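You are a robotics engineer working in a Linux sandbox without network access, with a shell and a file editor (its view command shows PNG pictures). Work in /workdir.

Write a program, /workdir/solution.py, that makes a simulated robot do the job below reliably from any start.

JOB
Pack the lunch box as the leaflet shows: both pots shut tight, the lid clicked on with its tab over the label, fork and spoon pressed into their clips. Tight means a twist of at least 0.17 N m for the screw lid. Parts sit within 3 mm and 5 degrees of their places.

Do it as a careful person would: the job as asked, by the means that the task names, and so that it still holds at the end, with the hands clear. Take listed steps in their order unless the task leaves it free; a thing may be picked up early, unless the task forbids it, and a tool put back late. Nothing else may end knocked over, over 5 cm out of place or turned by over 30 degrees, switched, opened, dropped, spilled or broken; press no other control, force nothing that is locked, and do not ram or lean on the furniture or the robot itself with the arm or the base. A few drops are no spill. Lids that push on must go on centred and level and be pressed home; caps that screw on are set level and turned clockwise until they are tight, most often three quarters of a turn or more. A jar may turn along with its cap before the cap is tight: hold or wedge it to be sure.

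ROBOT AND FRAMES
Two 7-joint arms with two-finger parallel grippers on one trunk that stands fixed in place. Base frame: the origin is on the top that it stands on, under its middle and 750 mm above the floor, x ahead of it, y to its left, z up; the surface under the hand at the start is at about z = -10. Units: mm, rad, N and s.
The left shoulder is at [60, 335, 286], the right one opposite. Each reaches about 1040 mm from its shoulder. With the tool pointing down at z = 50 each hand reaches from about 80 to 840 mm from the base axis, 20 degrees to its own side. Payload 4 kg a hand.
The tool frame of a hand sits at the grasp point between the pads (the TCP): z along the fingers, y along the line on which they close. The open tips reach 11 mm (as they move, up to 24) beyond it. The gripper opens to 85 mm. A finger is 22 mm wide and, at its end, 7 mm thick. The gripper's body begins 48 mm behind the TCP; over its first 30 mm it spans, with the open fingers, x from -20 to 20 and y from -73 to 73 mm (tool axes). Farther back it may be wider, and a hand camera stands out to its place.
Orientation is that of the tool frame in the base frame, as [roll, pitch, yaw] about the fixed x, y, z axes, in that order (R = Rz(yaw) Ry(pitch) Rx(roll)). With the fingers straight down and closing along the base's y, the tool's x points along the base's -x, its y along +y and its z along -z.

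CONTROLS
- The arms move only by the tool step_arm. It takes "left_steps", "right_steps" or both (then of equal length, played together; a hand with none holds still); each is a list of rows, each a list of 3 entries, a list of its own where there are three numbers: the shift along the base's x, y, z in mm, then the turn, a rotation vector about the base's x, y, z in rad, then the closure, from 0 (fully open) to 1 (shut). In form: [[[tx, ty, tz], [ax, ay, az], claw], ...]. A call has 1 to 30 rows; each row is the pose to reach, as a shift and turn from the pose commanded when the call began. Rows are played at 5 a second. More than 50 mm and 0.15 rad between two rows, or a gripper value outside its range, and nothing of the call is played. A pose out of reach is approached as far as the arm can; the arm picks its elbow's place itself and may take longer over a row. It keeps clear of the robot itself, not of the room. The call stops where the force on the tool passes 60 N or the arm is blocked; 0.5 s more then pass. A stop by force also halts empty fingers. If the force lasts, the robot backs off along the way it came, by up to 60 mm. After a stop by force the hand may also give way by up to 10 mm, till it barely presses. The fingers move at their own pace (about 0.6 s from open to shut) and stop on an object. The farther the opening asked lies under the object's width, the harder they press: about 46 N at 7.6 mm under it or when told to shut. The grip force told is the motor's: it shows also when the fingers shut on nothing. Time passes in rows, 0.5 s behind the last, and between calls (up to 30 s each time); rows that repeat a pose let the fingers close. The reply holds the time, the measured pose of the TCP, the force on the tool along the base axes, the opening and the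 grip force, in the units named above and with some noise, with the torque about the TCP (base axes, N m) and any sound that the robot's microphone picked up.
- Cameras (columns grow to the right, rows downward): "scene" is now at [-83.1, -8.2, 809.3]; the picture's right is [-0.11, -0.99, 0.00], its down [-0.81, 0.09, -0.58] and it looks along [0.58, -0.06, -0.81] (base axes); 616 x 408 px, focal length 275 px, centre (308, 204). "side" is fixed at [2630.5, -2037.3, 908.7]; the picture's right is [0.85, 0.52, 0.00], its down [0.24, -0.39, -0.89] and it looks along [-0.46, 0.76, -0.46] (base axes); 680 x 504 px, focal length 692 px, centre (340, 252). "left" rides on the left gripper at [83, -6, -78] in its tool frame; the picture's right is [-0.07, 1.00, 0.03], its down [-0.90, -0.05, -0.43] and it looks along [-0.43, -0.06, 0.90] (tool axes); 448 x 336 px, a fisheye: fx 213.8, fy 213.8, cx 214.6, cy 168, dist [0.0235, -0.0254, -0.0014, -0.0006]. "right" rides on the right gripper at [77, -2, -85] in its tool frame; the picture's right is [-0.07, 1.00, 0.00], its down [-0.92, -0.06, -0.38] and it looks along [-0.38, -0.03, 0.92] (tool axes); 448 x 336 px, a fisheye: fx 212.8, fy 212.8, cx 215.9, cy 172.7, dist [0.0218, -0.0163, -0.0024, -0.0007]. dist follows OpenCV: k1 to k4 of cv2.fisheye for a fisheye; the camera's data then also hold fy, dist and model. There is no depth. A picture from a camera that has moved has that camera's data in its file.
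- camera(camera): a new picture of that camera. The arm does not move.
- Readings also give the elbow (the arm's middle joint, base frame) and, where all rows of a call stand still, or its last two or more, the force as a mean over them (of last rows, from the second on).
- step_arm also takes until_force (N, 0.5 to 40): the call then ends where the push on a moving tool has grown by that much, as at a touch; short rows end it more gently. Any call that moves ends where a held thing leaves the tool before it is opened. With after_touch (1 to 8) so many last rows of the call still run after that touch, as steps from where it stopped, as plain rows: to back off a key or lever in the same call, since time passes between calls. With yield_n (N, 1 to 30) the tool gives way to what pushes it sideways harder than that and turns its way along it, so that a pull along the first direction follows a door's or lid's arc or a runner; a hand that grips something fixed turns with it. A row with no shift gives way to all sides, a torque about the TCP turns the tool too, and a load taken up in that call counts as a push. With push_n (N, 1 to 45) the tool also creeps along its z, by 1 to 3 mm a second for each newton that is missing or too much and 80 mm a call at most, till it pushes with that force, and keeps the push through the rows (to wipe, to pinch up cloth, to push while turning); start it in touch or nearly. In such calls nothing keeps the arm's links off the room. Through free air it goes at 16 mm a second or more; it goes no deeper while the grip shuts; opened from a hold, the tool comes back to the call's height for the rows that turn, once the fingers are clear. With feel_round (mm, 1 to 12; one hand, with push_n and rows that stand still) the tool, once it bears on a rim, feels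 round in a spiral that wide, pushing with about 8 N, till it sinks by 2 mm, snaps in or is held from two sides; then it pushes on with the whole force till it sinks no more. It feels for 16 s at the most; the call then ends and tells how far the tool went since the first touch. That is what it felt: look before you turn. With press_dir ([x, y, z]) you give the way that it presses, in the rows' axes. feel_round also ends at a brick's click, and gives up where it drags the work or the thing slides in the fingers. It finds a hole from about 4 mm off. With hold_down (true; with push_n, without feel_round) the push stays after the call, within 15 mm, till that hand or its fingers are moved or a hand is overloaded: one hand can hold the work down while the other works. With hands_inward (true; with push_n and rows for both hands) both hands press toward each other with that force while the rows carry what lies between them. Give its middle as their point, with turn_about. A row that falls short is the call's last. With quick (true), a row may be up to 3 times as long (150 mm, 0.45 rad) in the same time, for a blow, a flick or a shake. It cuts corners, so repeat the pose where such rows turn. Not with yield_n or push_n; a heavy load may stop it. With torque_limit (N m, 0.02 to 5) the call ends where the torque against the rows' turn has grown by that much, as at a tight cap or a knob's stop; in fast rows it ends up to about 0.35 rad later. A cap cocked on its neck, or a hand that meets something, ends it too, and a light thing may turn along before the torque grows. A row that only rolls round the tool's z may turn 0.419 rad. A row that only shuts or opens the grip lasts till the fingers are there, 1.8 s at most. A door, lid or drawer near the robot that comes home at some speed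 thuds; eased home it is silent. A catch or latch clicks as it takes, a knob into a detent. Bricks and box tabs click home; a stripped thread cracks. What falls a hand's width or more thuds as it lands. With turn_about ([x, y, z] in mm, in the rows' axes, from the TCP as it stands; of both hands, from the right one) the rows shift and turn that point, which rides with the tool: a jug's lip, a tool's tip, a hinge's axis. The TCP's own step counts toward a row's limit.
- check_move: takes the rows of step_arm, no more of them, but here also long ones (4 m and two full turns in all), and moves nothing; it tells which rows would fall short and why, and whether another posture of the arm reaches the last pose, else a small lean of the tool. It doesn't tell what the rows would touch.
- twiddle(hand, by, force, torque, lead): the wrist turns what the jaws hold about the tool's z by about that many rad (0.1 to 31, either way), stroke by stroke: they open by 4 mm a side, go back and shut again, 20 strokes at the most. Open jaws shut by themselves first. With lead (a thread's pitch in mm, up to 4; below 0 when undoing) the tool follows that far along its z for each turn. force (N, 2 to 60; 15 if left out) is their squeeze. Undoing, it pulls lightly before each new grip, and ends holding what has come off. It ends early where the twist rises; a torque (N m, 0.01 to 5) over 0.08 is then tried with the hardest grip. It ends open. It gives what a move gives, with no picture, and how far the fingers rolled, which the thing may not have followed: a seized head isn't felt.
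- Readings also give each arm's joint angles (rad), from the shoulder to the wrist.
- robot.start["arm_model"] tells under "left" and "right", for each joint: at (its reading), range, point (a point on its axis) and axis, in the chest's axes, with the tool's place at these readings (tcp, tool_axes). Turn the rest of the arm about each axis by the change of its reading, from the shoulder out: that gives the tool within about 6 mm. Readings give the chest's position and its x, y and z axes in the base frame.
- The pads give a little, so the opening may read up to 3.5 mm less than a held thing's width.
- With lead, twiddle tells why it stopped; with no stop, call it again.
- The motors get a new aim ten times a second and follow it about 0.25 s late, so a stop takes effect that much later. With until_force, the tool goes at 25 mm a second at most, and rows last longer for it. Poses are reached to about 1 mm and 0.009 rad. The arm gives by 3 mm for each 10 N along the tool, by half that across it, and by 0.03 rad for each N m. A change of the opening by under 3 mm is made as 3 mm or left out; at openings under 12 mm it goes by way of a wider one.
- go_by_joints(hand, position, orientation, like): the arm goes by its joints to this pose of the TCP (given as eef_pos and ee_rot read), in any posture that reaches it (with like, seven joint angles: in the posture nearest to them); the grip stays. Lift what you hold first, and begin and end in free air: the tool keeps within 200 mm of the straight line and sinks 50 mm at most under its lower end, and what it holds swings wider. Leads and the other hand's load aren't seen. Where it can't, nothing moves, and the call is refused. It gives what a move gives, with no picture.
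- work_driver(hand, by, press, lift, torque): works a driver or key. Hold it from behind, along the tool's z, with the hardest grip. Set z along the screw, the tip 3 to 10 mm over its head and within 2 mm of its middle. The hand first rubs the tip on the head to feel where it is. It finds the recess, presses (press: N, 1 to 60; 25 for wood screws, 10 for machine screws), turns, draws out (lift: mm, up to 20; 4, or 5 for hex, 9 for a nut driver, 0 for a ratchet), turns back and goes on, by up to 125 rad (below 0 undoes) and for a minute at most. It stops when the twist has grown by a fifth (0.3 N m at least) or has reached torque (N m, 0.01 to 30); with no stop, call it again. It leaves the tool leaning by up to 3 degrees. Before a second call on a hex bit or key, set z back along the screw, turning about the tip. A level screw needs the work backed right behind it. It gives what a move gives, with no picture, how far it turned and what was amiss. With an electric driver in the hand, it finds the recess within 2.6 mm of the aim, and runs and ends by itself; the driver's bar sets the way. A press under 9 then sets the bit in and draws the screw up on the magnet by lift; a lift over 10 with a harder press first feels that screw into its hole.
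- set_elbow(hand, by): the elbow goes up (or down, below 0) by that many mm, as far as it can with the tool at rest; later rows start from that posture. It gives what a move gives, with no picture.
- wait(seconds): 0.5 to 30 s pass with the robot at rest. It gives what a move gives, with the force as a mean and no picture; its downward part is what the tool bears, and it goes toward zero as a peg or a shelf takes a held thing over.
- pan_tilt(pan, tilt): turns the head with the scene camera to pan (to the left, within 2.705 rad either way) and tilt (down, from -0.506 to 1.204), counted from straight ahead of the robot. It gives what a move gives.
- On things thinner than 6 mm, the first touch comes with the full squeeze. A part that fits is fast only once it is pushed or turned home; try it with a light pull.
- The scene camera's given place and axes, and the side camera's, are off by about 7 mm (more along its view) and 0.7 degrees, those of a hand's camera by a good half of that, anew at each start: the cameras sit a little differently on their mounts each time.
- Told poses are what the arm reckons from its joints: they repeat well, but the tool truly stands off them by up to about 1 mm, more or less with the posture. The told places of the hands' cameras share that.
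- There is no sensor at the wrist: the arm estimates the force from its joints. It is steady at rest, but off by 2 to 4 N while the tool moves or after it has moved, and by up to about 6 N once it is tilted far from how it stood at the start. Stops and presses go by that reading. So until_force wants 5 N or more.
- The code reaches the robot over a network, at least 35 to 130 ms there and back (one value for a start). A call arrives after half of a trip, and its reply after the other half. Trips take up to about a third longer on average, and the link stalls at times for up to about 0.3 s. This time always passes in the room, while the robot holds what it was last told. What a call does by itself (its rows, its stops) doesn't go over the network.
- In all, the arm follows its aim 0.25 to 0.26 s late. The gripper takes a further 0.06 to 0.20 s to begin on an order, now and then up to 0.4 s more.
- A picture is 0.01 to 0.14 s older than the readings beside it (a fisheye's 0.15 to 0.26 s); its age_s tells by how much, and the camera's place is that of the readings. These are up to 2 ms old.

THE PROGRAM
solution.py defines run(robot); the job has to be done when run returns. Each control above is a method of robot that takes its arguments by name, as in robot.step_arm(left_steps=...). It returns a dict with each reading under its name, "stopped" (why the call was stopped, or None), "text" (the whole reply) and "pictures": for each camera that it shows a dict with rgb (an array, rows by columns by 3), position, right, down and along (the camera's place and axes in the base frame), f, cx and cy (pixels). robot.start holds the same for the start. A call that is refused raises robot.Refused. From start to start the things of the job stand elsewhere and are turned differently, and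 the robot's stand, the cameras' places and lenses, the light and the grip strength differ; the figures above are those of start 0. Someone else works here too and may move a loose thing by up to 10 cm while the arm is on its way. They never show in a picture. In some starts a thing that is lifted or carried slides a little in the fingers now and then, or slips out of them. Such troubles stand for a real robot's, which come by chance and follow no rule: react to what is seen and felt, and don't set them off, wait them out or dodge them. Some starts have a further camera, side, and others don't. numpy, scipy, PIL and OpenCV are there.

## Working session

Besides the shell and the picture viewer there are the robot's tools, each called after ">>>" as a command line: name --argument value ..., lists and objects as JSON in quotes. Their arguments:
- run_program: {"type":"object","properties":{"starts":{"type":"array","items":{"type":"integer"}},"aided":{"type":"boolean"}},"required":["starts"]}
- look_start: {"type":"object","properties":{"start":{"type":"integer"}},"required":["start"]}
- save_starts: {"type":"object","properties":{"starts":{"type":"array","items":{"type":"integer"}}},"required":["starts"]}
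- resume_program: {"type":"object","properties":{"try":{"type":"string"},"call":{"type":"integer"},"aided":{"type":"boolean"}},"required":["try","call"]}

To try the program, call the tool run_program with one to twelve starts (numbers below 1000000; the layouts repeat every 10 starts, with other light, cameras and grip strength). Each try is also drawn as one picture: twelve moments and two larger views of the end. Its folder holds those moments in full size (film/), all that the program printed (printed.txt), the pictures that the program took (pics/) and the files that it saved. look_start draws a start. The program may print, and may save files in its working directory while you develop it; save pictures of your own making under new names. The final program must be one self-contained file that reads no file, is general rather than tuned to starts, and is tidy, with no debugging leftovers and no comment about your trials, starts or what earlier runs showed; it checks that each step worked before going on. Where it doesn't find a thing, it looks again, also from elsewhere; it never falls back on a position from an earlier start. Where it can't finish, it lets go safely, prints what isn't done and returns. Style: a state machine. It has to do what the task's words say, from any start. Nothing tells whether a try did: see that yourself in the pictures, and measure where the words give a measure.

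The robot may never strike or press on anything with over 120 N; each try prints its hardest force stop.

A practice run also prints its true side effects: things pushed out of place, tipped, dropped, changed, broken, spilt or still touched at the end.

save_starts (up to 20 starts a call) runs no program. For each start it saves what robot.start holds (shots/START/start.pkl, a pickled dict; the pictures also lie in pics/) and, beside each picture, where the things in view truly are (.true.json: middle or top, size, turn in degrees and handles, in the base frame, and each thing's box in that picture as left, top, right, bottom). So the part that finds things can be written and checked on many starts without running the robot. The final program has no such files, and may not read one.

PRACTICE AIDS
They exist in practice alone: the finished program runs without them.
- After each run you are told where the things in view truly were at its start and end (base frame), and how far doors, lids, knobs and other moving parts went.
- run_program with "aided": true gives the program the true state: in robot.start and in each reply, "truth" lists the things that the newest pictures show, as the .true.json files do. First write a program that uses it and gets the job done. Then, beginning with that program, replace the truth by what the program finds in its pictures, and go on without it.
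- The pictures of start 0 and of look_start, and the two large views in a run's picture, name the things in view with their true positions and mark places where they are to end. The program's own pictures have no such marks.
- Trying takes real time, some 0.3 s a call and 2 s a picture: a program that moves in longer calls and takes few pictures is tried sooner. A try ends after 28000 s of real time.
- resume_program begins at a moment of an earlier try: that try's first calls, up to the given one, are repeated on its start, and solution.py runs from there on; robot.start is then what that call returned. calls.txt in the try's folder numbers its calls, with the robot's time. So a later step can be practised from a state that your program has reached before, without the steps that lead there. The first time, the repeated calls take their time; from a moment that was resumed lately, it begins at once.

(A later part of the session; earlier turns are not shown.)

>>> run_program --starts '[0,3,6,11]' --aided true

```text
start 0: the program ran to its end; ended at 2972 s after 1582 calls; force stops 0; side effects: none; picture: runs/016_start0/film.png
truly, at the start (base frame, mm): long divider middle [362.0, -115.0, 21.0], turned -71.0 degrees; short divider middle [607.0, -220.0, 21.0], turned 76.0 degrees; short divider middle [596.0, -10.0, 21.0], turned -85.0 degrees; dip pot middle [364.0, 30.0, 19.0], turned 94.0 degrees; raisin pot middle [422.0, 194.0, 19.0], turned -100.0 degrees; baking cup middle [517.0, 42.0, 13.0], turned 94.0 degrees; mini quiche middle [580.0, 109.0, 15.0], turned -102.0 degrees; baking cup middle [511.0, 125.0, 13.0], turned 94.0 degrees; mini quiche middle [368.0, 102.0, 15.0], turned -149.0 degrees; clementine middle [483.0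, 206.0, 21.0], turned 29.0 degrees; ice pack middle [349.0, 205.0, 14.0], turned -12.0 degrees; snap lid middle [422.0, 49.0, 7.0], turned -153.0 degrees; screw lid middle [438.0, 110.0, 7.0], turned 60.0 degrees; lunch box lid middle [460.0, -374.0, 16.0], turned -86.0 degrees; lunch fork middle [574.0, -384.0, 13.0], turned -76.0 degrees; lunch spoon middle [628.0, -373.0, 13.0], turned 94.0 degrees
truly, at the end (base frame, mm): long divider middle [483.0, -118.0, 25.0], turned -89.0 degrees; short divider middle [483.0, -83.0, 25.0], turned 1.0 degrees; short divider middle [484.0, -153.0, 25.0], turned -180.0 degrees; dip pot middle [447.0, -189.0, 23.0], turned 1.0 degrees; raisin pot middle [521.0, -191.0, 23.0], turned -40.0 degrees; baking cup middle [517.0, 42.0, 13.0], turned 94.0 degrees; mini quiche middle [580.0, 109.0, 15.0], turned -102.0 degrees; baking cup middle [511.0, 125.0, 13.0], turned 94.0 degrees; mini quiche middle [368.0, 103.0, 15.0], turned -149.0 degrees; clementine middle [483.0, 207.0, 21.0], turned 29.0 degrees; ice pack middle [349.0, 205.0, 14.0], turned -12.0 degrees; snap lid middle [422.0, 50.0, 7.0], turned -153.0 degrees; screw lid middle [521.0, -191.0, 38.0], turned 137.0 degrees; lunch box lid middle [460.0, -373.0, 16.0], turned -86.0 degrees; lunch fork middle [574.0, -383.0, 13.0], turned -76.0 degrees; lunch spoon middle [627.0, -373.0, 13.0], turned 94.0 degrees
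[112] SEAT: the long divider stops 28 mm over its place
[539] SCREW: the screw lid still stands 2.2 mm high
[650] SCREW: the screw lid still stands 2.1 mm high
[756] SCREW: the screw lid still stands 2.1 mm high
[858] SCREW: the screw lid still stands 2.0 mm high
[1029] SCREW: the screw lid still stands 2.2 mm high
[1135] SCREW: the screw lid still stands 2.2 mm high
[1245] SCREW: the screw lid still stands 2.2 mm high
[1349] SCREW: the screw lid still stands 2.3 mm high
[1457] SCREW: the screw lid still stands 2.3 mm high
[1562] SCREW: the screw lid still stands 2.3 mm high
[1582] Not done: screw lid, snap lid, baking cup, baking cup, quiche, quiche, ice pack, clementine, box lid, fork, spoon

start 3: the program ran to its end; ended at 1392 s after 904 calls; force stops 0; side effects: none; picture: runs/016_start3/film.png
truly, at the start (base frame, mm): long divider middle [348.0, -66.0, 23.0], turned -87.0 degrees; short divider middle [604.0, -157.0, 23.0], turned 109.0 degrees; short divider middle [592.0, 25.0, 23.0], turned 117.0 degrees; dip pot middle [433.0, 273.0, 21.0], turned 133.0 degrees; raisin pot middle [517.0, 298.0, 21.0], turned 26.0 degrees; baking cup middle [512.0, 119.0, 14.0], turned 93.0 degrees; mini quiche middle [360.0, 193.0, 16.0], turned -42.0 degrees; baking cup middle [508.0, 206.0, 14.0], turned 93.0 degrees; mini quiche middle [351.0, 127.0, 16.0], turned 63.0 degrees; clementine middle [349.0, 278.0, 23.0], turned 179.0 degrees; ice pack middle [586.0, 210.0, 16.0], turned 54.0 degrees; snap lid middle [444.0, 188.0, 9.0], turned -160.0 degrees; screw lid middle [414.0, 100.0, 9.0], turned -90.0 degrees; lunch box lid middle [436.0, -345.0, 18.0], turned -91.0 degrees; lunch fork middle [552.0, -339.0, 14.0], turned -95.0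 degrees; lunch spoon middle [614.0, -332.0, 15.0], turned 84.0 degrees
truly, at the end (base frame, mm): long divider middle [467.0, -58.0, 27.0], turned -87.0 degrees; short divider middle [469.0, -96.0, 27.0], turned -177.0 degrees; short divider middle [464.0, -21.0, 27.0], turned -177.0 degrees; dip pot middle [433.0, -134.0, 25.0], turned -166.0 degrees; raisin pot middle [510.0, -129.0, 25.0], turned 125.0 degrees; baking cup middle [429.0, -62.0, 18.0], turned 73.0 degrees; mini quiche middle [504.0, -55.0, 23.0], turned -137.0 degrees; baking cup middle [504.0, -56.0, 18.0], turned -30.0 degrees; mini quiche middle [429.0, -61.0, 23.0], turned 165.0 degrees; clementine middle [349.0, 278.0, 23.0], turned 179.0 degrees; ice pack middle [517.0, 51.0, 69.0], turned -61.0 degrees; snap lid middle [433.0, -134.0, 41.0], turned 170.0 degrees; screw lid middle [509.0, -130.0, 40.0], turned -10.0 degrees; lunch box lid middle [436.0, -345.0, 18.0], turned -91.0 degrees; lunch fork middle [552.0, -339.0, 14.0], turned -95.0 degrees; lunch spoon middle [614.0, -332.0, 15.0], turned 84.0 degrees
[814] CARRY: the ice pack has slipped from the fingers
[831] Not in sight: ice pack
[849] Not in sight: ice pack
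[867] Not in sight: ice pack
[885] Not in sight: ice pack
[903] Not in sight: ice pack
[904] Not done: ice pack, clementine, box lid, fork, spoon

start 6: the program ran to its end; ended at 1154 s after 770 calls; force stops 0; side effects: none; picture: runs/016_start6/film.png
truly, at the start (base frame, mm): long divider middle [342.0, -123.0, 21.0], turned -53.0 degrees; short divider middle [559.0, -59.0, 21.0], turned 116.0 degrees; short divider middle [480.0, 109.0, 21.0], turned -50.0 degrees; dip pot middle [229.0, 200.0, 19.0], turned -152.0 degrees; raisin pot middle [187.0, 75.0, 19.0], turned 43.0 degrees; baking cup middle [371.0, 108.0, 13.0], turned 127.0 degrees; mini quiche middle [165.0, 157.0, 15.0], turned -122.0 degrees; baking cup middle [321.0, 175.0, 13.0], turned 127.0 degrees; mini quiche middle [394.0, 210.0, 15.0], turned -152.0 degrees; clementine middle [239.0, -7.0, 21.0], turned -141.0 degrees; ice pack middle [266.0, 253.0, 14.0], turned -38.0 degrees; snap lid middle [272.0, 122.0, 8.0], turned -16.0 degrees; screw lid middle [303.0, 43.0, 8.0], turned 31.0 degrees; lunch box lid middle [564.0, -274.0, 16.0], turned 133.0 degrees; lunch fork middle [649.0, -208.0, 13.0], turned 127.0 degrees; lunch spoon middle [700.0, -176.0, 13.0], turned 124.0 degrees
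truly, at the end (base frame, mm): long divider middle [435.0, -52.0, 25.0], turned -52.0 degrees; short divider middle [414.0, -24.0, 25.0], turned -143.0 degrees; short divider middle [457.0, -80.0, 25.0], turned 38.0 degrees; dip pot middle [449.0, -130.0, 23.0], turned -137.0 degrees; raisin pot middle [507.0, -87.0, 23.0], turned 168.0 degrees; baking cup middle [462.0, -32.0, 16.0], turned 161.0 degrees; mini quiche middle [404.0, -75.0, 29.0], turned -56.0 degrees; baking cup middle [407.0, -73.0, 17.0], turned 54.0 degrees; mini quiche middle [462.0, -31.0, 21.0], turned -34.0 degrees; clementine middle [239.0, -7.0, 21.0], turned -141.0 degrees; ice pack middle [266.0, 253.0, 14.0], turned -38.0 degrees; snap lid middle [449.0, -130.0, 38.0], turned -1.0 degrees; screw lid middle [507.0, -87.0, 38.0], turned -160.0 degrees; lunch box lid middle [564.0, -274.0, 16.0], turned 133.0 degrees; lunch fork middle [649.0, -208.0, 13.0], turned 127.0 degrees; lunch spoon middle [700.0, -176.0, 13.0], turned 124.0 degrees
[624] The quiche is not at its place.
[698] Not in sight: quiche
[715] Not in sight: quiche
[733] Not in sight: quiche
[751] Not in sight: quiche
[769] Not in sight: quiche
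[770] Not done: baking cup, quiche, ice pack, clementine, box lid, fork, spoon

start 11: the program ran to its end; ended at 1966 s after 1213 calls; force stops 0; side effects: none; picture: runs/016_start11/film.png
truly, at the start (base frame, mm): long divider middle [314.0, -135.0, 26.0], turned -54.0 degrees; short divider middle [583.0, -63.0, 26.0], turned -68.0 degrees; short divider middle [479.0, 80.0, 26.0], turned -54.0 degrees; dip pot middle [161.0, 144.0, 25.0], turned 31.0 degrees; raisin pot middle [184.0, 85.0, 25.0], turned 28.0 degrees; baking cup middle [370.0, 102.0, 18.0], turned 126.0 degrees; mini quiche middle [227.0, 186.0, 20.0], turned 112.0 degrees; baking cup middle [320.0, 171.0, 18.0], turned 126.0 degrees; mini quiche middle [270.0, 228.0, 20.0], turned 17.0 degrees; clementine middle [245.0, -6.0, 26.0], turned 142.0 degrees; ice pack middle [393.0, 197.0, 19.0], turned 163.0 degrees; snap lid middle [246.0, 125.0, 13.0], turned -72.0 degrees; screw lid middle [292.0, 52.0, 13.0], turned 145.0 degrees; lunch box lid middle [546.0, -304.0, 21.0], turned -69.0 degrees; lunch fork middle [640.0, -204.0, 18.0], turned 122.0 degrees; lunch spoon middle [687.0, -196.0, 18.0], turned 126.0 degrees
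truly, at the end (base frame, mm): long divider middle [436.0, -76.0, 30.0], turned -54.0 degrees; short divider middle [457.0, -105.0, 30.0], turned -144.0 degrees; short divider middle [415.0, -47.0, 30.0], turned -144.0 degrees; dip pot middle [449.0, -157.0, 28.0], turned 33.0 degrees; raisin pot middle [508.0, -112.0, 28.0], turned 11.0 degrees; baking cup middle [465.0, -53.0, 22.0], turned 160.0 degrees; mini quiche middle [226.0, 187.0, 20.0], turned 111.0 degrees; baking cup middle [406.0, -96.0, 22.0], turned -157.0 degrees; mini quiche middle [270.0, 231.0, 20.0], turned 21.0 degrees; clementine middle [245.0, -6.0, 26.0], turned 142.0 degrees; ice pack middle [393.0, 197.0, 19.0], turned 163.0 degrees; snap lid middle [449.0, -157.0, 43.0], turned -146.0 degrees; screw lid middle [508.0, -112.0, 43.0], turned -152.0 degrees; lunch box lid middle [546.0, -304.0, 21.0], turned -69.0 degrees; lunch fork middle [640.0, -204.0, 18.0], turned 122.0 degrees; lunch spoon middle [687.0, -196.0, 18.0], turned 126.0 degrees
[721] CARRY: the quiche has slipped from the fingers
[759] CARRY: the quiche has slipped from the fingers
[797] CARRY: the quiche has slipped from the fingers
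[835] CARRY: the quiche has slipped from the fingers
[873] CARRY: the quiche has slipped from the fingers
[911] CARRY: the quiche has slipped from the fingers
[942] CARRY: the quiche has slipped from the fingers
[977] CARRY: the quiche has slipped from the fingers
[1015] CARRY: the quiche has slipped from the fingers
[1051] CARRY: the quiche has slipped from the fingers
[1089] CARRY: the quiche has slipped from the fingers
[1125] CARRY: the quiche has slipped from the fingers
[1156] CARRY: the quiche has slipped from the fingers
[1194] CARRY: the quiche has slipped from the fingers
[1213] Not done: quiche, quiche, ice pack, clementine, box lid, fork, spoon
```

```bash
cd /workdir && wc -l src/*.py exp/log.py && cat src/a_geom.py src/b_view.py
```

```text
  112 src/a_geom.py
  192 src/b_view.py
  154 src/c_kinds.py
  279 src/e_hand.py
  227 src/f_bench.py
  434 src/g_packer.py
    4 src/z_run.py
   67 exp/log.py
 1469 total
"""Packs the lunch box in the order of its leaflet.

A state machine (Packer) takes each part through locate, grasp, carry, seat, release, fasten and
check. All places come from the cameras: the known shapes of the set are searched for by colour
and then fitted to the edges in the pictures of the hand cameras, which are first calibrated on
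the box itself. Seats, snaps and the twist of the screw lid are checked by touch and by sound.
"""

from collections import namedtuple
from enum import Enum, auto
from functools import lru_cache
from itertools import product
from operator import itemgetter

import cv2
import numpy as np
from scipy.spatial.transform import Rotation

PI = np.pi
UP = np.array([0.0, 0.0, 1.0])
LEVERS = np.array([1, 1, 1, 100, 100, 100])  # weigh the turn of a step against its shift
first_item = itemgetter(0)
inverse = np.linalg.inv


# ---------------------------------------------------------------------------
# Geometry. A pose is a 4 x 4 matrix, in mm.
# ---------------------------------------------------------------------------

def pose(place=(0, 0, 0), turn=(0, 0, 0)):
    T = np.eye(4)
    T[:3, :3] = cv2.Rodrigues(np.array(turn, float))[0]
    T[:3, 3] = place
    return T


def level(place, yaw=0.0):
    return pose(place, (0, 0, yaw))


def hand_pose(place, yaw):
    """Fingers straight down, the camera standing out in the direction yaw."""
    return level(place, yaw) @ pose(turn=(PI, 0, 0))


def raised(T, by):
    return pose((0, 0, by)) @ T


def at_height(T, z):
    return raised(T, z - T[2, 3])


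def nudged(T, step):
    """T shifted by step[:3] and turned about its origin by step[3:], in base axes."""
    N = pose(T[:3, 3] + step[:3], step[3:6])
    N[:3, :3] = N[:3, :3] @ T[:3, :3]
    return N


def difference(A, B):
    """The step for which nudged(A, step) is B."""
    turn = Rotation.from_matrix(B[:3, :3] @ A[:3, :3].T).as_rotvec()
    return np.r_[B[:3, 3] - A[:3, 3], turn]


def apply(T, points):
    return np.asarray(points, float) @ T[:3, :3].T + T[:3, 3]


def yaw_of(T):
    return np.arctan2(T[1, 0], T[0, 0])


def tilt_of(T):
    return np.arccos(np.clip(T[2, 2], -1, 1))


def wrap(angle, period=2 * PI):
    return (angle + period / 2) % period - period / 2


def norm(v):
    return np.linalg.norm(v, axis=-1)


def unit(v):
    return v / (norm(v)[..., None] + 1e-12)


def ramp(v, zero, one):
    return np.clip((v - zero) / (one - zero), 0, 1)


def block(xs, ys, zs):
    return np.array([[x, y, z] for x in xs for y in ys for z in zs], float)


def turned(*profile):
    """Corner points of a body of revolution, from (radius, height) pairs."""
    a = np.arange(40) * PI / 20
    return np.vstack([np.c_[r * np.cos(a), r * np.sin(a), np.full(40, z)] for r, z in profile])


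def rounded(half_x, half_y, radius, z):
    """Corner points of a rectangle with round corners."""
    points = []
    for k, (sx, sy) in enumerate(((1, 1), (-1, 1), (-1, -1), (1, -1))):
        for a in (k + np.linspace(0, 1, 5)) * PI / 2:
            points.append((sx * (half_x - radius) + radius * np.cos(a),
                           sy * (half_y - radius) + radius * np.sin(a), z))
    return np.array(points)


# ---------------------------------------------------------------------------
# Pictures
# ---------------------------------------------------------------------------

# Middle and half width of the hue in degrees, least saturation.
HUES = {"teal": (180, 27, 0.28), "yellow": (49, 18, 0.52), "green": (88, 25, 0.40),
        "orange": (26, 15, 0.56), "pink": (336, 30, 0.30), "red": (359, 21, 0.45),
        "blue": (218, 22, 0.34), "ice": (208, 22, 0.22), "purple": (276, 28, 0.22),
        "crust": (40, 17, 0.45)}


class View:
    """A picture with its camera. `camera` maps (right, down, along) to the base frame."""

    def __init__(self, picture, mount_error=np.eye(4), balance=1.0):
        self.rgb = np.float32(picture["rgb"] / 255 * balance)
        self.told = pose(picture["position"])
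        axes = np.array([picture["right"], picture["down"], picture["along"]], float).T
        self.told[:3, :3] = Rotation.from_matrix(axes).as_matrix()
        self.camera = self.told @ mount_error
        self.focal = np.array([picture["f"], picture.get("fy", picture["f"])], float)
        self.centre = np.array([picture["cx"], picture["cy"]], float) - 0.5
        self.dist = picture["dist"] if picture.get("model") == "fisheye" else None
        lit = (cv2.blur(self.rgb.max(2), (3, 3)) > 0.035).astype(np.uint8)
        lit = cv2.morphologyEx(lit, cv2.MORPH_CLOSE, np.ones((15, 15), np.uint8))
        self.clear = self.lit = cv2.erode(lit, np.ones((7, 7), np.uint8)).astype(np.float32)
        self.hsv = cv2.split(cv2.cvtColor(cv2.GaussianBlur(self.rgb, (0, 0), 0.6), cv2.COLOR_RGB2HSV))
        hue, saturation, _ = self.hsv
        self.shades = np.intp(hue / 10) * (saturation > 0.15) * 6 + np.intp(saturation * 5.9)
        self.masks = {}

    @property
    def eye(self):
        return self.camera[:3, 3]

    def project(self, points):
        c = (np.asarray(points, float) - self.eye) @ self.camera[:3, :3]
        if self.dist is None:
            return self.centre + self.focal * c[..., :2] / np.maximum(c[..., 2:], 1)
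        r = np.hypot(c[..., 0], c[..., 1]) + 1e-9
        angle = np.minimum(np.arctan2(r, c[..., 2]), 1.45)
        bent = angle * np.polyval([*self.dist[::-1], 1], angle * angle)
        return self.centre + self.focal * c[..., :2] * (bent / r)[..., None]

    def sight(self, points):
        """How well places are seen, from 0 to 1: best from straight above."""
        points = np.array(points, ndmin=3)
        return np.squeeze(sample(self.clear, self.project(points)) * unit(self.eye - points)[..., 2] ** 4)

    def mask(self, colour):
        """How much each pixel looks like the colour, from 0 to 1."""
        if colour not in self.masks:
            hue, saturation, value = self.hsv
            if colour == "white":
                m = ramp(np.log(value + 0.01) - 3 * saturation, -2, -0.3)
            elif colour == "not teal":
                m = 1 - self.mask("teal") * ramp(saturation * value, 0.06, 0.14)
            elif colour == "dark":
                m = ramp(saturation, 0.55, 0.4) * ramp(value, 0.55, 0.25)
            else:
                middle, half, least = HUES[colour]
                glare = ramp(value, 0.8, 0.95)
                half, least = half + 6 * glare, least * (1 - 0.4 * glare)
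                m = (ramp(abs(wrap(hue - middle, 360)), half + 4, half - 4)
                     * ramp(saturation, least - 0.08, least + 0.08) * ramp(value, 0.06, 0.14))
            self.masks[colour] = m.astype(np.float32)
        return self.masks[colour]

    def outline(self, corners, spacing=2.5):
        """Points on the outline of a convex body: two corners each and the share of the second."""
        rays = corners - self.eye
        ahead = unit(unit(rays).mean(0))
        across = unit(np.cross(ahead, self.camera[:3, 1] + 0.01 * self.camera[:3, 0]))
        flat = rays @ np.c_[across, np.cross(ahead, across)] / np.maximum(rays @ ahead, 1)[:, None]
        i = cv2.convexHull(np.float32(flat * 200), returnPoints=False)[:, 0]
        j = np.roll(i, -1)
        run = np.r_[0, np.cumsum(norm(unit(rays[i]) - unit(rays[j])) * self.focal[0] + 1e-9)]
        at = np.arange(min(spacing, run[-1]) / 2, run[-1], spacing)
        k = np.searchsorted(run, at) - 1
        t = (at - run[k]) / (run[k + 1] - run[k])
        near, far = norm(rays[i[k]]), norm(rays[j[k]])
        return i[k], j[k], (t * near / (t * near + (1 - t) * far))[:, None]

    def cover(self, bodies, margin=0):
        """The pixels that these convex bodies cover."""
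        covered = np.zeros(self.clear.shape, np.uint8)
        for corners in bodies:
            i, j, t = self.outline(corners)
            line = self.project(corners[i] * (1 - t) + corners[j] * t)
            cv2.fillPoly(covered, [np.int32(np.round(line * 8))], 1, shift=3)
        kernel = np.ones((2 * abs(margin) + 1,) * 2, np.uint8)
        return (cv2.dilate if margin > 0 else cv2.erode)(covered, kernel)

    def likeness(self, colour, corners, clear):
        """How much each pixel looks like a body: by its usual colour, and by the shades that lie
        inside its outline rather than around it. Also gives how much of the inside has the colour."""
        inside, rim, wide = (self.cover([corners], margin) * clear > 0.5 for margin in (-2, 2, 14))
        own, other = (np.bincount(self.shades[area], minlength=37 * 6) / (area.sum() + 20)
                      for area in (inside, wide & ~rim))
        learnt = np.float32(own / (own + other + 0.002))[self.shades]
        return self.mask(colour) + learnt, self.mask(colour)[inside]


def sample(image, pixels):
    pixels = np.float32(pixels)
    return cv2.remap(image, pixels[..., 0], pixels[..., 1], cv2.INTER_LINEAR)


def find_edges(view, clear, likeness, pixels, normals, reach):
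    """Where the likeness ends along each outward normal: offsets in pixels, found, visible."""
    s = np.arange(-reach - 4, reach + 4.1, 0.5)
    line = pixels[:, None] + s[None, :, None] * normals[:, None]
    side = (normals[:, ::-1] * (0.9, -0.9))[:, None]
    rgb = sum(sample(view.rgb, line + k * side) for k in (-1, 0, 1)) / 3
    mask = sum(sample(likeness, line + k * side) for k in (-1, 0, 1)) / 3
    free = sample(clear, line) > 0.99
    k = np.arange(8, len(s) - 8)
    fall = sum(mask[:, k - d] - mask[:, k + d] for d in (2, 3, 4, 5)) / 4
    slope = norm(rgb[:, k + 1] - rgb[:, k - 1])
    score = fall * np.sqrt(slope) * np.exp(-0.5 * (s[k] / reach) ** 2)
    score *= free[:, k - 4] & free[:, k] & free[:, k + 4]
    best = score.argmax(1)
    rows = np.arange(len(pixels))
    around = rgb[rows[:, None], k[best][:, None] + np.arange(-4, 5)]
    change = unit(around[:, 6:].mean(1) - around[:, :3].mean(1))
    weight = np.maximum(((around[:, 2:] - around[:, :-2]) * change[:, None]).sum(2), 0) ** 2 + 1e-12
    offset = s[k[best]] + weight @ np.arange(-1.5, 1.6, 0.5) / weight.sum(1)
    found = (fall[rows, best] > 0.25) & (slope[rows, best] > 0.02) & (score[rows, best] > 0)
    return offset, found, free[:, len(s) // 2]


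class Fit:
    """Parameters of a shape, fitted so that its outlines lie on the edges in some views.

    build(x, view) gives the shape as (colour, corners) of convex bodies; those without a colour
    only hide, as do the bodies from hidden(view). `leeway` is how far each parameter is expected
    to be off; 0 keeps it fixed. `merit` is the share of the visible outline that has an edge at its
    place, and less where the colour inside is wrong."""

    def __init__(self, build, start, leeway, views, reaches, hidden=lambda view: []):
        self.build, self.views, self.x = build, views, np.array(start, float)
        start, leeway = self.x.copy(), np.array(leeway, float)
        steps = np.diag(leeway)[leeway > 0]
        clear = [view.clear * (1 - view.cover(hidden(view))) for view in views]
        u = np.zeros(len(steps))
        self.merit = 0.0
        for reach in reaches:
            self.pair_up(views, clear, reach)
            if sum(len(p[2]) for p in self.pairs) < 8:
                return
            slopes = np.array([(self.misses(self.x + 0.01 * d) - self.misses(self.x)) / 0.01
                               for d in steps]).T
            miss, before = self.misses(self.x), u
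            for scale in np.geomspace(reach, max(reach / 5, 0.45), 8):
                weight = 1 / (1 + ((miss + slopes @ (u - before)) / scale) ** 2) ** 1.5
                normal = slopes.T @ (slopes * weight[:, None]) + np.eye(len(u))
                u = np.linalg.solve(normal, slopes.T @ (weight * (slopes @ before - miss)))
            self.x = start + u @ steps
        support = (abs(self.misses(self.x)) < 1.1).sum() / max(self.visible, 20)
        self.merit = support * ramp(np.mean(self.tints + [0.5] * 5), 0.03, 0.3)

    def pair_up(self, views, clear, reach):
        self.pairs, self.tints, self.visible = [], [], 0
        for view, free in zip(views, clear):
            bodies = self.build(self.x, view)
            for n, (colour, corners) in enumerate(bodies):
                if colour is None:
                    continue
                i, j, t = view.outline(corners)
                points = corners[i] * (1 - t) + corners[j] * t
                pixels = view.project(points)
                along = unit(view.project(points + 0.1 * unit(corners[j] - corners[i])) - pixels)
                normals = along[:, ::-1] * (1, -1)
                others = [b for m, (c, b) in enumerate(bodies) if m != n and c in (colour, None)]
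                own = free * (1 - view.cover(others)) if others else free
                likeness, tints = view.likeness(colour, corners, own)
                self.tints.extend(tints)
                offset, ok, visible = find_edges(view, own, likeness, pixels, normals, reach)
                edges = pixels + offset[:, None] * normals
                self.pairs.append((view, n, i[ok], j[ok], t[ok], edges[ok], normals[ok]))
                self.visible += visible.sum()

    def misses(self, x):
        bodies = {view: self.build(x, view) for view in self.views}
        out = []
        for view, n, i, j, t, edges, normals in self.pairs:
            corners = bodies[view][n][1]
            pixels = view.project(corners[i] * (1 - t) + corners[j] * t)
            out.append(((pixels - edges) * normals).sum(1))
        return np.concatenate(out)
```

```bash
cd /workdir && cat src/c_kinds.py
```

```text
# ---------------------------------------------------------------------------
# The parts of the set, as coloured convex bodies at scale 1; the scale is measured.
# Each origin lies on the part's underside. The box's x points to the right of
# someone who faces the label.
# ---------------------------------------------------------------------------

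def prism(half_x, half_y, radius, *heights):
    return np.vstack([rounded(half_x, half_y, radius, z) for z in heights])


def ellipse(middle, half_x, half_y, z):
    return turned((1, z)) * (half_x, half_y, 1) + (middle, 0, 0)


RIM, FLOOR, WALL = 51.0, 3.8, 2.0
BOX_X, BOX_Y = 107.5, 74.5
PITCH = 4.0  # of the screw lid's thread
POT = turned((19.6, 0), (22.3, 24), (20.4, 34.7))
HANDLE = block((-38, 43), (-5.5, 5.5), (0, 8))
SHAPES = {
    "box": [("teal", prism(BOX_X, BOX_Y, 8, 0, RIM))],
    "long divider": [("yellow", block((-104.5, 104.5), (-1.4, 1.4), (0, 38)))],
    "short divider": [("green", block((-71.5, 71.5), (-1.4, 1.4), (0, 38)))],
    "raisin pot": [("orange", POT), ("dark", turned((19, 34.7)))],
    "dip pot": [("white", POT)],
    "screw lid": [("red", turned((23.9, 0), (24, 10.7)))],
    "snap lid": [("blue", turned((23.4, 0), (24, 10.4)))],
    "baking cup": [("pink", turned((19.5, 0), (26.6, 21)))],
    "quiche": [("crust", turned((18, 0), (23.5, 22), (23.5, 25.2)))],
    "clementine": [("orange", turned(*[(25 * np.sin(a) ** 0.23, 19 * (1 - np.cos(a)))
                                      for a in np.linspace(0.2, PI - 0.2, 11)]))],
    "ice pack": [("ice", np.vstack([prism(25.3, 25.3, 5.5, 3.5, 20.9),
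                                    prism(21.8, 21.8, 2, 0, 24.4)]))]
    + [("white", apply(level((0, 0, 24.6), k * PI / 3), block((-14, 14), (-1.2, 1.2), (0,))))
       for k in range(3)],
    "box lid": [("teal", prism(110.5, 77.2, 10, 0, 11)),
                ("white", block((-37.3, 37.3), (-6.5, 6.5), (12, 27.4)))]
    + [(colour, block((x - 4.2, x + 4.2), (y - 9, y + 9), (12, 22)))
       for colour, y in (("yellow", -44), ("purple", 44)) for x in (-47.3, 0)],
    "fork": [("yellow", HANDLE),
             ("yellow", np.vstack([block((43,), (-5.5, 5.5), (5, 8)),
                                   block((52,), (-10.4, 10.4), (5, 8)),
                                   block((82,), (-9, 9), (6, 8))]))],
    "spoon": [("purple", HANDLE),
              ("purple", np.vstack([ellipse(61.5, 19.7, 14.1, 8), ellipse(61.5, 13, 9, 3)]))],
}


# period: the turn after which the part looks the same; 0 if it is round.
# width: across the fingers; held: their opening on it; shut, loose: the openings asked to hold it
# and to let it go; tips: their height over its underside; offsets: where along it to take it.
# entry: how far it goes into its seat; push: the force in N for that, 0 if it is only set down.
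# top, spread: where the tips press on it and their opening then; drag: whether it may be dragged.
Handling = namedtuple("Handling", "period width held shut loose tips offsets entry push top spread drag")
HANDLING = {
    "box": Handling(PI, 0, 0, 0, 0, 0, (), 0, 0, 0, 0, False),
    "long divider": Handling(PI, 3, 2, 0, 14, 20, (12, -12, 55, -55), 47, 10, 38, 0, False),
    "short divider": Handling(PI, 3, 2, 0, 14, 20, (19, -19, 48, -48), 47, 10, 38, 0, False),
    "raisin pot": Handling(0, 44, 40, 34.5, 47, 25, (0,), 0, 0, 34.7, 30, True),
    "dip pot": Handling(0, 44, 39, 33.5, 47, 25, (0,), 0, 0, 34.7, 30, True),
    "screw lid": Handling(0, 48, 47, 0, 53, 3.5, (0,), 9, 7, 11, 28, True),
    "snap lid": Handling(0, 48, 47, 0, 53, 3.5, (0,), 9, 12, 11, 28, True),
    "baking cup": Handling(0, 53, 36, 36, 47, 6, (0,), 0, 0, 1.5, 0, True),
    "quiche": Handling(0, 47, 43, 42, 51, 19, (0,), 0, 0, 0, 0, False),
    "clementine": Handling(0, 50, 47, 45.5, 52, 18, (0,), 0, 0, 0, 0, False),
    "ice pack": Handling(PI, 51, 51, 45, 55, 16, (0,), 0, 0, 24.4, 24, True),
    "box lid": Handling(2 * PI, 13, 12, 0, 28, 14, (0,), 8, 10, 27.4, 0, False),
    "fork": Handling(2 * PI, 11, 10, 0, 20, 1, (0,), 6, 8, 8, 0, False),
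    "spoon": Handling(2 * PI, 11, 10, 0, 20, 1, (0,), 6, 8, 8, 0, False),
}


class Part:
    """A part with its place on its base, which is another part or else the box."""

    def __init__(self, kind, place, yaw=0.0, base=None, fastening=None, proud=0.0):
        self.kind, self.how = kind, HANDLING[kind]
        self.place, self.yaw, self.base = np.array(place, float), yaw, base
        self.fastening, self.proud = fastening, proud  # proud: its height until it is fastened
        self.pose = None  # in the base frame
        self.packed = self.fast = False
        self.tries = self.corrections = 0
        self.snaps = 0  # how many had been heard when it was set on its seat


def leaflet():
    """The parts in the order and at the places that the leaflet shows."""
    left, right, front, back = -70.5, 70.5, -36.5, 36.5
    dividers = [Part("long divider", (0, 0, FLOOR))]
    dividers += [Part("short divider", (x, 0, FLOOR), PI / 2) for x in (-35, 35)]
    pots = [Part("raisin pot", (left, front, FLOOR)), Part("dip pot", (left, back, FLOOR))]
    caps = [Part("screw lid", (0, 0, 26.2), base=pots[0], fastening="screw", proud=6),
            Part("snap lid", (0, 0, 26), base=pots[1], fastening="snap", proud=5.5)]
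    cups = [Part("baking cup", (0, y, FLOOR)) for y in (front, back)]
    quiches = [Part("quiche", (0, 0, 1.5), base=cup) for cup in cups]
    sides = [Part("ice pack", (right, front, FLOOR)), Part("clementine", (right, back, FLOOR))]
    lid = Part("box lid", (0, 0, 43.5), fastening="snap", proud=1.5)
    cutlery = [Part(kind, (-23.5, y, 15.9), base=lid, fastening="snap", proud=1.5)
               for kind, y in (("fork", -44), ("spoon", 44))]
    return dividers + pots + caps + cups + quiches + sides + [lid] + cutlery


def grain(image):
    """The edges of an image as two channels that hold their strength and doubled direction."""
    slope = cv2.Sobel(image, cv2.CV_32F, 1, 0) + 1j * cv2.Sobel(image, cv2.CV_32F, 0, 1)
    doubled = np.atleast_3d(slope ** 2).sum(2)
    return np.dstack([doubled.real, doubled.imag])


def top_view(views, colour, grid, heights):
    """Three channels over a level grid: where the colour shows at two heights, and the edges at
    the upper one. Steep views count most."""
    total, seen = 0, 0.01
    for view in views:
        low, high = (view.project(grid + z * UP) for z in heights)
        weight = sample(view.clear, low) * sample(view.clear, high) * unit(view.eye - grid)[..., 2] ** 4
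        mask = np.minimum(sample(view.mask(colour), low), sample(view.mask(colour), high))
        edges = grain(np.log(sample(view.rgb, high) + 0.1))
        total = total + weight[..., None] * np.dstack([mask, edges / (norm(edges)[..., None] + 1)])
        seen = seen + weight[..., None]
    return np.float32(total / seen)


def search(shape, period, views, frame, spans, count):
    """The best (score, pose) at which the shape may stand, within the spans along a level frame."""
    radius = max(norm(corners[:, :2]).max() for _, corners in shape)
    cell = 5.0 if radius > 120 else 2.5
    yaws = np.arange(0, period, 1.6 * cell / radius) if period else [0]
    half, middle = int(radius / cell) + 5, np.intp(np.array(spans) / cell)
    xs, ys = np.meshgrid(*(np.arange(-n - half, n + half + 1) * cell for n in middle))
    scores = np.zeros((len(yaws), *(2 * middle[::-1] + 1)), np.float32)
    for colour in dict(shape):
        bodies = [corners for c, corners in shape if c == colour]
        z = np.vstack(bodies)[:, 2]
        layer = top_view(views, colour, apply(frame, np.dstack([xs, ys, 0 * xs])),
                         z.min() + np.ptp(z) * np.array([0.3, 0.92]))
        for score, yaw in zip(scores, yaws):
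            inside = np.zeros((2 * half + 1,) * 2, np.uint8)
            for corners in bodies:
                flat = apply(level((0, 0, 0), yaw), corners)[:, :2] / cell + half
                cv2.fillConvexPoly(inside, cv2.convexHull(np.int32(np.round(flat * 8))), 1, shift=3)
            away = cv2.distanceTransform(1 - inside, cv2.DIST_L2, 3)
            ring, edges = (away > 1.2) & (away < 4.4), grain(np.float32(inside))
            pattern = np.dstack([inside / inside.sum() - ring / ring.sum(), edges / norm(edges).sum()])
            score += cv2.matchTemplate(layer, np.float32(pattern), cv2.TM_CCORR) / (2 * len(dict(shape)))
    best, found = scores.max(0), []
    for _ in range(count):
        row, column = np.unravel_index(best.argmax(), best.shape)
        place = np.r_[((column, row) - middle) * cell, 0]
        found.append((float(best[row, column]), frame @ level(place, yaws[scores[:, row, column].argmax()])))
        cv2.circle(best, (int(column), int(row)), 15, -1, -1)
    return found
```

```bash
cd /workdir && cat src/e_hand.py
```

```text
# ---------------------------------------------------------------------------
# The arms
# ---------------------------------------------------------------------------

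class Trouble(Exception):
    """A step did not go as it should."""


class Link:
    """The robot, with its newest readings and a count of the snaps that it has heard."""

    def __init__(self, robot):
        self.robot, self.readings, self.snaps = robot, dict(robot.start), 0

    def call(self, control, **arguments):
        try:
            reply = getattr(self.robot, control)(**arguments)
        except self.robot.Refused as refusal:
            raise Trouble(f"{control} was refused: {refusal}")
        self.readings.update(reply)
        for line in reply.get("text", "").splitlines():
            self.snaps += line.startswith("heard") and ("snap" in line or "click" in line)
        return reply


def tip_reach(gap):
    """How far the finger tips lie beyond the TCP at this opening."""
    return np.sqrt(57.5 ** 2 - (gap / 2 - 5.5) ** 2) - 33.0


def gripper(gap):
    """The gripper as convex bodies in the tool frame; the two pads come first."""
    y, z = gap / 2, tip_reach(gap)

    def bar(half_width, *section):
        return np.array([(x, y + out, z - up) for x in (-half_width, half_width) for out, up in section])

    pad = prism(11, 18.75, 4.8, y, y + 6.6)[:, [0, 2, 1]] + (0, 0, z - 18.75)
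    bracket = bar(7.5, (6.6, 4), (9.7, 6.2), (13.5, 11), (13.5, 46), (6.6, 46))
    knuckle = np.vstack([bar(19.5, (1.5, 44.5), (7.5, 38.5), (11.7, 40.3), (13.5, 44.5), (13.5, 50)),
                         block((-19.5, 19.5), (6, 20), (-83, -72))])
    lever = np.vstack([bar(14, (13, 45), (31, 45), (31, 57)), block((-14, 14), (25, 68), (-85,))])
    palm = block((-38, 38), (-40, 40), (-140, -65))
    return [body * (1, side, 1) for body in (pad, bracket, knuckle, lever) for side in (1, -1)] + [palm]


def centred(held, period):
    """The pose in the tool frame that a part takes as the fingers shut on it."""
    skew = wrap(yaw_of(held), PI / 2) if period else 0
    held = nudged(held, np.r_[0, 0, 0, 0, 0, -skew])
    held[1, 3] = 0
    return held


@lru_cache(maxsize=None)
def skin(gap):
    """Points all over the gripper and its camera, in the tool frame."""
    camera = block((38, 78, 118), (-32, 0, 32), (-120, -58))
    points = [np.linspace(body[:, None], body[None], 9).reshape(-1, 3) for body in gripper(gap) + [camera]]
    points = np.vstack(points)
    return points[np.unique(np.round(points / (2, 1, 2)), axis=0, return_index=True)[1]]


class Hand:
    OPEN = 85.0
    NEAREST = 245.0  # from shoulder to wrist, with the elbow fully bent
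    STIFFNESS = np.array([1, 1, 1, 1, 0.25, 0.25, 0.25]) * 1e6  # of the joints, in N mm / rad

    def __init__(self, link, side):
        self.link, self.side = link, side
        self.sign = 1 if side == "left" else -1
        self.model = link.readings["arm_model"][side]
        joints = np.array(self.model["point"], float)
        self.shoulder = np.r_[joints[0, :2], joints[1, 2]] + link.readings["chest position"]
        self.length = norm(joints[3] - joints[1]) + norm(joints[5] - joints[3])
        self.wrist = norm(self.model["tcp"] - joints[5])
        self.asked = min(self.gap, self.OPEN)
        self.mount_error, self.balance = np.eye(4), np.ones(3)
        self.unloaded, self.strain = 0.0, np.zeros(6)

    def read(self, name):
        return np.array(self.link.readings[f"{self.side}_{name}"], float)

    @property
    def tcp(self):
        return pose(self.read("eef_pos"), Rotation.from_euler("xyz", self.read("ee_rot")).as_rotvec())

    @property
    def gap(self):
        return float(self.read("finger_gap"))

    @property
    def push(self):
        return self.read("ft_force")[2] - self.unloaded

    def look(self):
        picture = self.link.call("camera", camera=self.side)["pictures"][self.side]
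        view = View(picture, self.mount_error, self.balance)
        view.tcp, view.fingers = self.tcp, [apply(self.tcp, body) for body in gripper(self.gap)]
        view.clear = view.lit * (1 - view.cover(view.fingers, 2))
        return view

    def calibrate(self, box, views, finger_view=None):
        """Finds how the camera really sits, from views of the box and one of the fingers in front
        of it. Gives the pose and the scale of the box."""
        def build(x, view):
            if view is finger_view:
                bodies = list(zip(["not teal"] * 2 + [None] * 4, view.fingers))
            else:
                bodies = [("teal", apply(level(x[:3], x[3]), prism(BOX_X, BOX_Y, 8, 0, -RIM) * x[4]))]
            shift = view.camera @ inverse(view.told @ pose(x[5:8], x[8:]))
            return [(colour, apply(shift, corners)) for colour, corners in bodies]

        fit = Fit(build, [*raised(box, RIM)[:3, 3], yaw_of(box), 1.02, 0, 0, 0, 0, 0, 0],
                  [10, 10, 10, 0.1, 0.03, 3, 3, 5, 0.006, 0.006, 0.006],
                  views + [finger_view] * (finger_view is not None), (14, 10, 6, 3, 2, 2))
        if fit.merit < 0.55:
            raise Trouble(f"the {self.side} camera's views of the box do not agree")
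        x = fit.x
        self.mount_error = pose(x[5:8], x[8:])
        return raised(level(x[:3], x[3]), -RIM * x[4]), x[4]

    def balance_white(self, views):
        """The gripper is grey."""
        grey = np.mean([view.rgb[view.cover(view.fingers, -6) * view.lit > 0.5].mean(0) for view in views], 0)
        self.balance = self.balance * grey.mean() / grey

    # Reach

    def spare_reach(self, T):
        distance = norm(T[:3, 3] - self.wrist * T[:3, 2] - self.shoulder)
        return min(self.length - distance, distance - self.NEAREST)

    def within_reach(self, T):
        """The pose, shifted along the line from the shoulder as far as it has to be."""
        out = np.r_[unit((T[:3, 3] - self.shoulder)[:2]), 0]
        shifted = [pose(d * out) @ T for d in sorted(range(-400, 101, 5), key=abs)]
        return next((S for S in shifted if self.spare_reach(S) > 15), T)

    def bearing(self, place):
        return np.arctan2(place[1] - self.shoulder[1], place[0] - self.shoulder[0])

    def winding(self, T):
        """About how far the last joint stands from its middle at this pose, anticlockwise."""
        return wrap(yaw_of(T) - self.bearing(T[:3, 3]))

    def above(self, place, winding=0.0):
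        return self.within_reach(hand_pose(place, self.bearing(place) + winding))

    def effort(self, T):
        """A cost that grows as the pose nears the end of the arm's reach or of its last joint."""
        spare, winding = min(self.spare_reach(T), self.spare_reach(raised(T, 70))), abs(self.winding(T))
        return 0.4 * winding ** 2 + 200 * max(winding - 2.5, 0) + 3 * ramp(spare, 150, 0) + 5 * max(20 - spare, 0)

    def lift_elbow(self):
        if abs(self.read("joint angles")[2]) > 0.5:
            self.link.call("set_elbow", hand=self.side, by=150)

    # Moves through the air

    def rows(self, steps, **options):
        """Plays these steps from the present aim; gives why the call was stopped, or ''."""
        claw = float(np.clip(1 - self.asked / self.OPEN, 0, 1))
        rows = [[list(map(float, s[:3])), list(map(float, s[3:])), claw] for s in steps]
        reply = self.link.call("step_arm", **{f"{self.side}_steps": rows}, **options)
        if reply["stopped"]:
            self.strain = np.zeros(6)
        return reply["stopped"] or ""

    def line(self, step, count, **options):
        count = int(np.clip(np.ceil(count), 1, 30))
        return self.rows([np.array(step, float) * (k + 1) / count for k in range(count)], **options)

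    def path(self, goals, pace):
        """Poses that lead through the goals, never turning the last joint across its end."""
        poses, now = [], self.tcp
        wound = -self.sign * self.read("joint angles")[6]
        wound += wrap(self.winding(now) - wound)
        for goal in goals:
            spin = self.winding(goal) - wound + self.bearing(goal[:3, 3]) - self.bearing(now[:3, 3])
            if abs(wrap(spin)) < 0.2 and norm((goal - now)[:2, 3]) < 30:
                spin = wrap(spin)
            step = difference(nudged(now, np.r_[0, 0, 0, 0, 0, spin]), goal)
            lean = level((0, 0, 0), -spin)[:3, :3] @ step[3:]
            rows = max(norm(step[:3]) / pace, (abs(spin) + norm(lean)) / 0.145)
            speeds = np.r_[0.4, np.ones(max(int(np.ceil(rows - 0.8)), 0)), 0.4]
            for t in np.cumsum(speeds) / speeds.sum():
                poses.append(nudged(nudged(now, t * np.r_[step[:3], lean]), np.r_[0, 0, 0, 0, 0, t * spin]))
            wound += spin - self.bearing(goal[:3, 3]) + self.bearing(now[:3, 3])
            now = goal
        return poses

    def go(self, *goals, gap=None, pace=45):
        """Through free air along these poses."""
        self.asked = self.asked if gap is None else gap
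        poses, origin = self.path(goals, pace), self.tcp
        while poses:
            stopped = self.rows([difference(origin, T) for T in poses[:21]])
            if stopped and "left the tool" not in stopped:
                raise Trouble(f"the {self.side} arm was stopped: {stopped}")
            if stopped:
                misses = [difference(self.tcp, T) * LEVERS for T in poses[:21]]
                reached = int(np.argmin(norm(np.array(misses))))
                origin, poses = self.tcp, poses[reached:]
            else:
                origin, poses = poses[:21][-1], poses[21:]
        miss = difference(self.tcp, goals[-1])
        if norm(miss[:3]) > 15 or norm(miss[3:]) > 0.08:
            raise Trouble(f"the {self.side} arm fell short by {norm(miss[:3]):.0f} mm")

    def travel(self, goal, height, gap=None, pace=45):
        """To the goal, crossing at this height at least."""
        ends = [at_height(T, height) for T in (self.tcp, goal) if T[2, 3] < height - 3]
        if gap is not None and self.tcp[2, 3] < height - 25:
            self.go(ends.pop(0), pace=20)
        self.go(*ends, goal, gap=gap, pace=pace)

    def park(self):
        goal = self.above(self.shoulder + (500, self.sign * 170, 0))
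        if norm((goal - self.tcp)[:3, 3]) > 20:
            self.travel(goal, max(min(self.tcp[2, 3] + 80, 170), 130), self.OPEN)

    def settle(self, goal):
        """Takes out the small error that a move leaves."""
        for _ in range(3):
            miss = difference(self.tcp, goal)
            if norm(miss[:3]) < 0.5 and norm(miss[3:]) < 0.005:
                break
            self.line(miss, max(norm(miss[:3]) / 10, norm(miss[3:]) / 0.1))

    def set_gap(self, gap):
        self.asked = gap
        self.rows([np.zeros(6)])

    # Moves in touch

    def lower(self, goal, pace=5.0, force=8):
        """Straight to the goal, unless something is met first; tells whether it was."""
        self.unloaded = self.read("ft_force")[2]
        step = difference(self.tcp, goal)
        return "force" in self.line(step, norm(step[:3]) / pace, until_force=force)

    def give(self):
        """The step of the aim that adds a newton of push straight down and none sideways."""
        T, place, columns = pose(self.link.readings["chest position"]), self.tcp[:3, 3], []
        for point, axis, angle in zip(np.array(self.model["point"]), np.array(self.model["axis"]),
                                      self.read("joint angles") - self.model["at"]):
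            turning = T[:3, :3] @ axis
            columns.append(np.r_[np.cross(turning, place - apply(T, point)), turning])
            T = T @ pose(point, angle * axis) @ pose(-point)
        jacobian = np.array(columns).T
        return -jacobian @ (jacobian[2] / self.STIFFNESS) - (0, 0, 0.28, 0, 0, 0)

    def press(self, force, lowest):
        """From a touch, pushes down till the force is reached, a snap is heard or the TCP is
        at the lowest height."""
        snaps = self.link.snaps
        for _ in range(12):
            missing, before = force - self.push, self.push
            if missing < 1.5 or self.link.snaps > snaps or self.tcp[2, 3] < lowest:
                break
            step = self.give() * min(0.9 * missing, 12)
            self.strain += step
            self.line(step, -step[2] / 2.5)
            # Where the work gave way, the arm did not bend as the step had allowed for.
            spare = step - self.give() * (self.push - before)
            if spare[2] < -2.5 and self.strain.any():
                self.strain -= spare
                self.line(-spare * (1, 1, 0, 1, 1, 1), 1)

    def ease_off(self, lift=0.0):
        """Takes the push away as it was built up, and then rises."""
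        back, self.strain = -self.strain, np.zeros(6)
        steps = list(np.linspace(0, back, int(back[2] / 6) + 2)[1:])
        goal = raised(self.tcp, lift)
        if self.rows(steps + [back + (0, 0, h, 0, 0, 0) for h in np.arange(4, lift + 4, 4)]) and lift:
            self.go(goal, pace=10)
```

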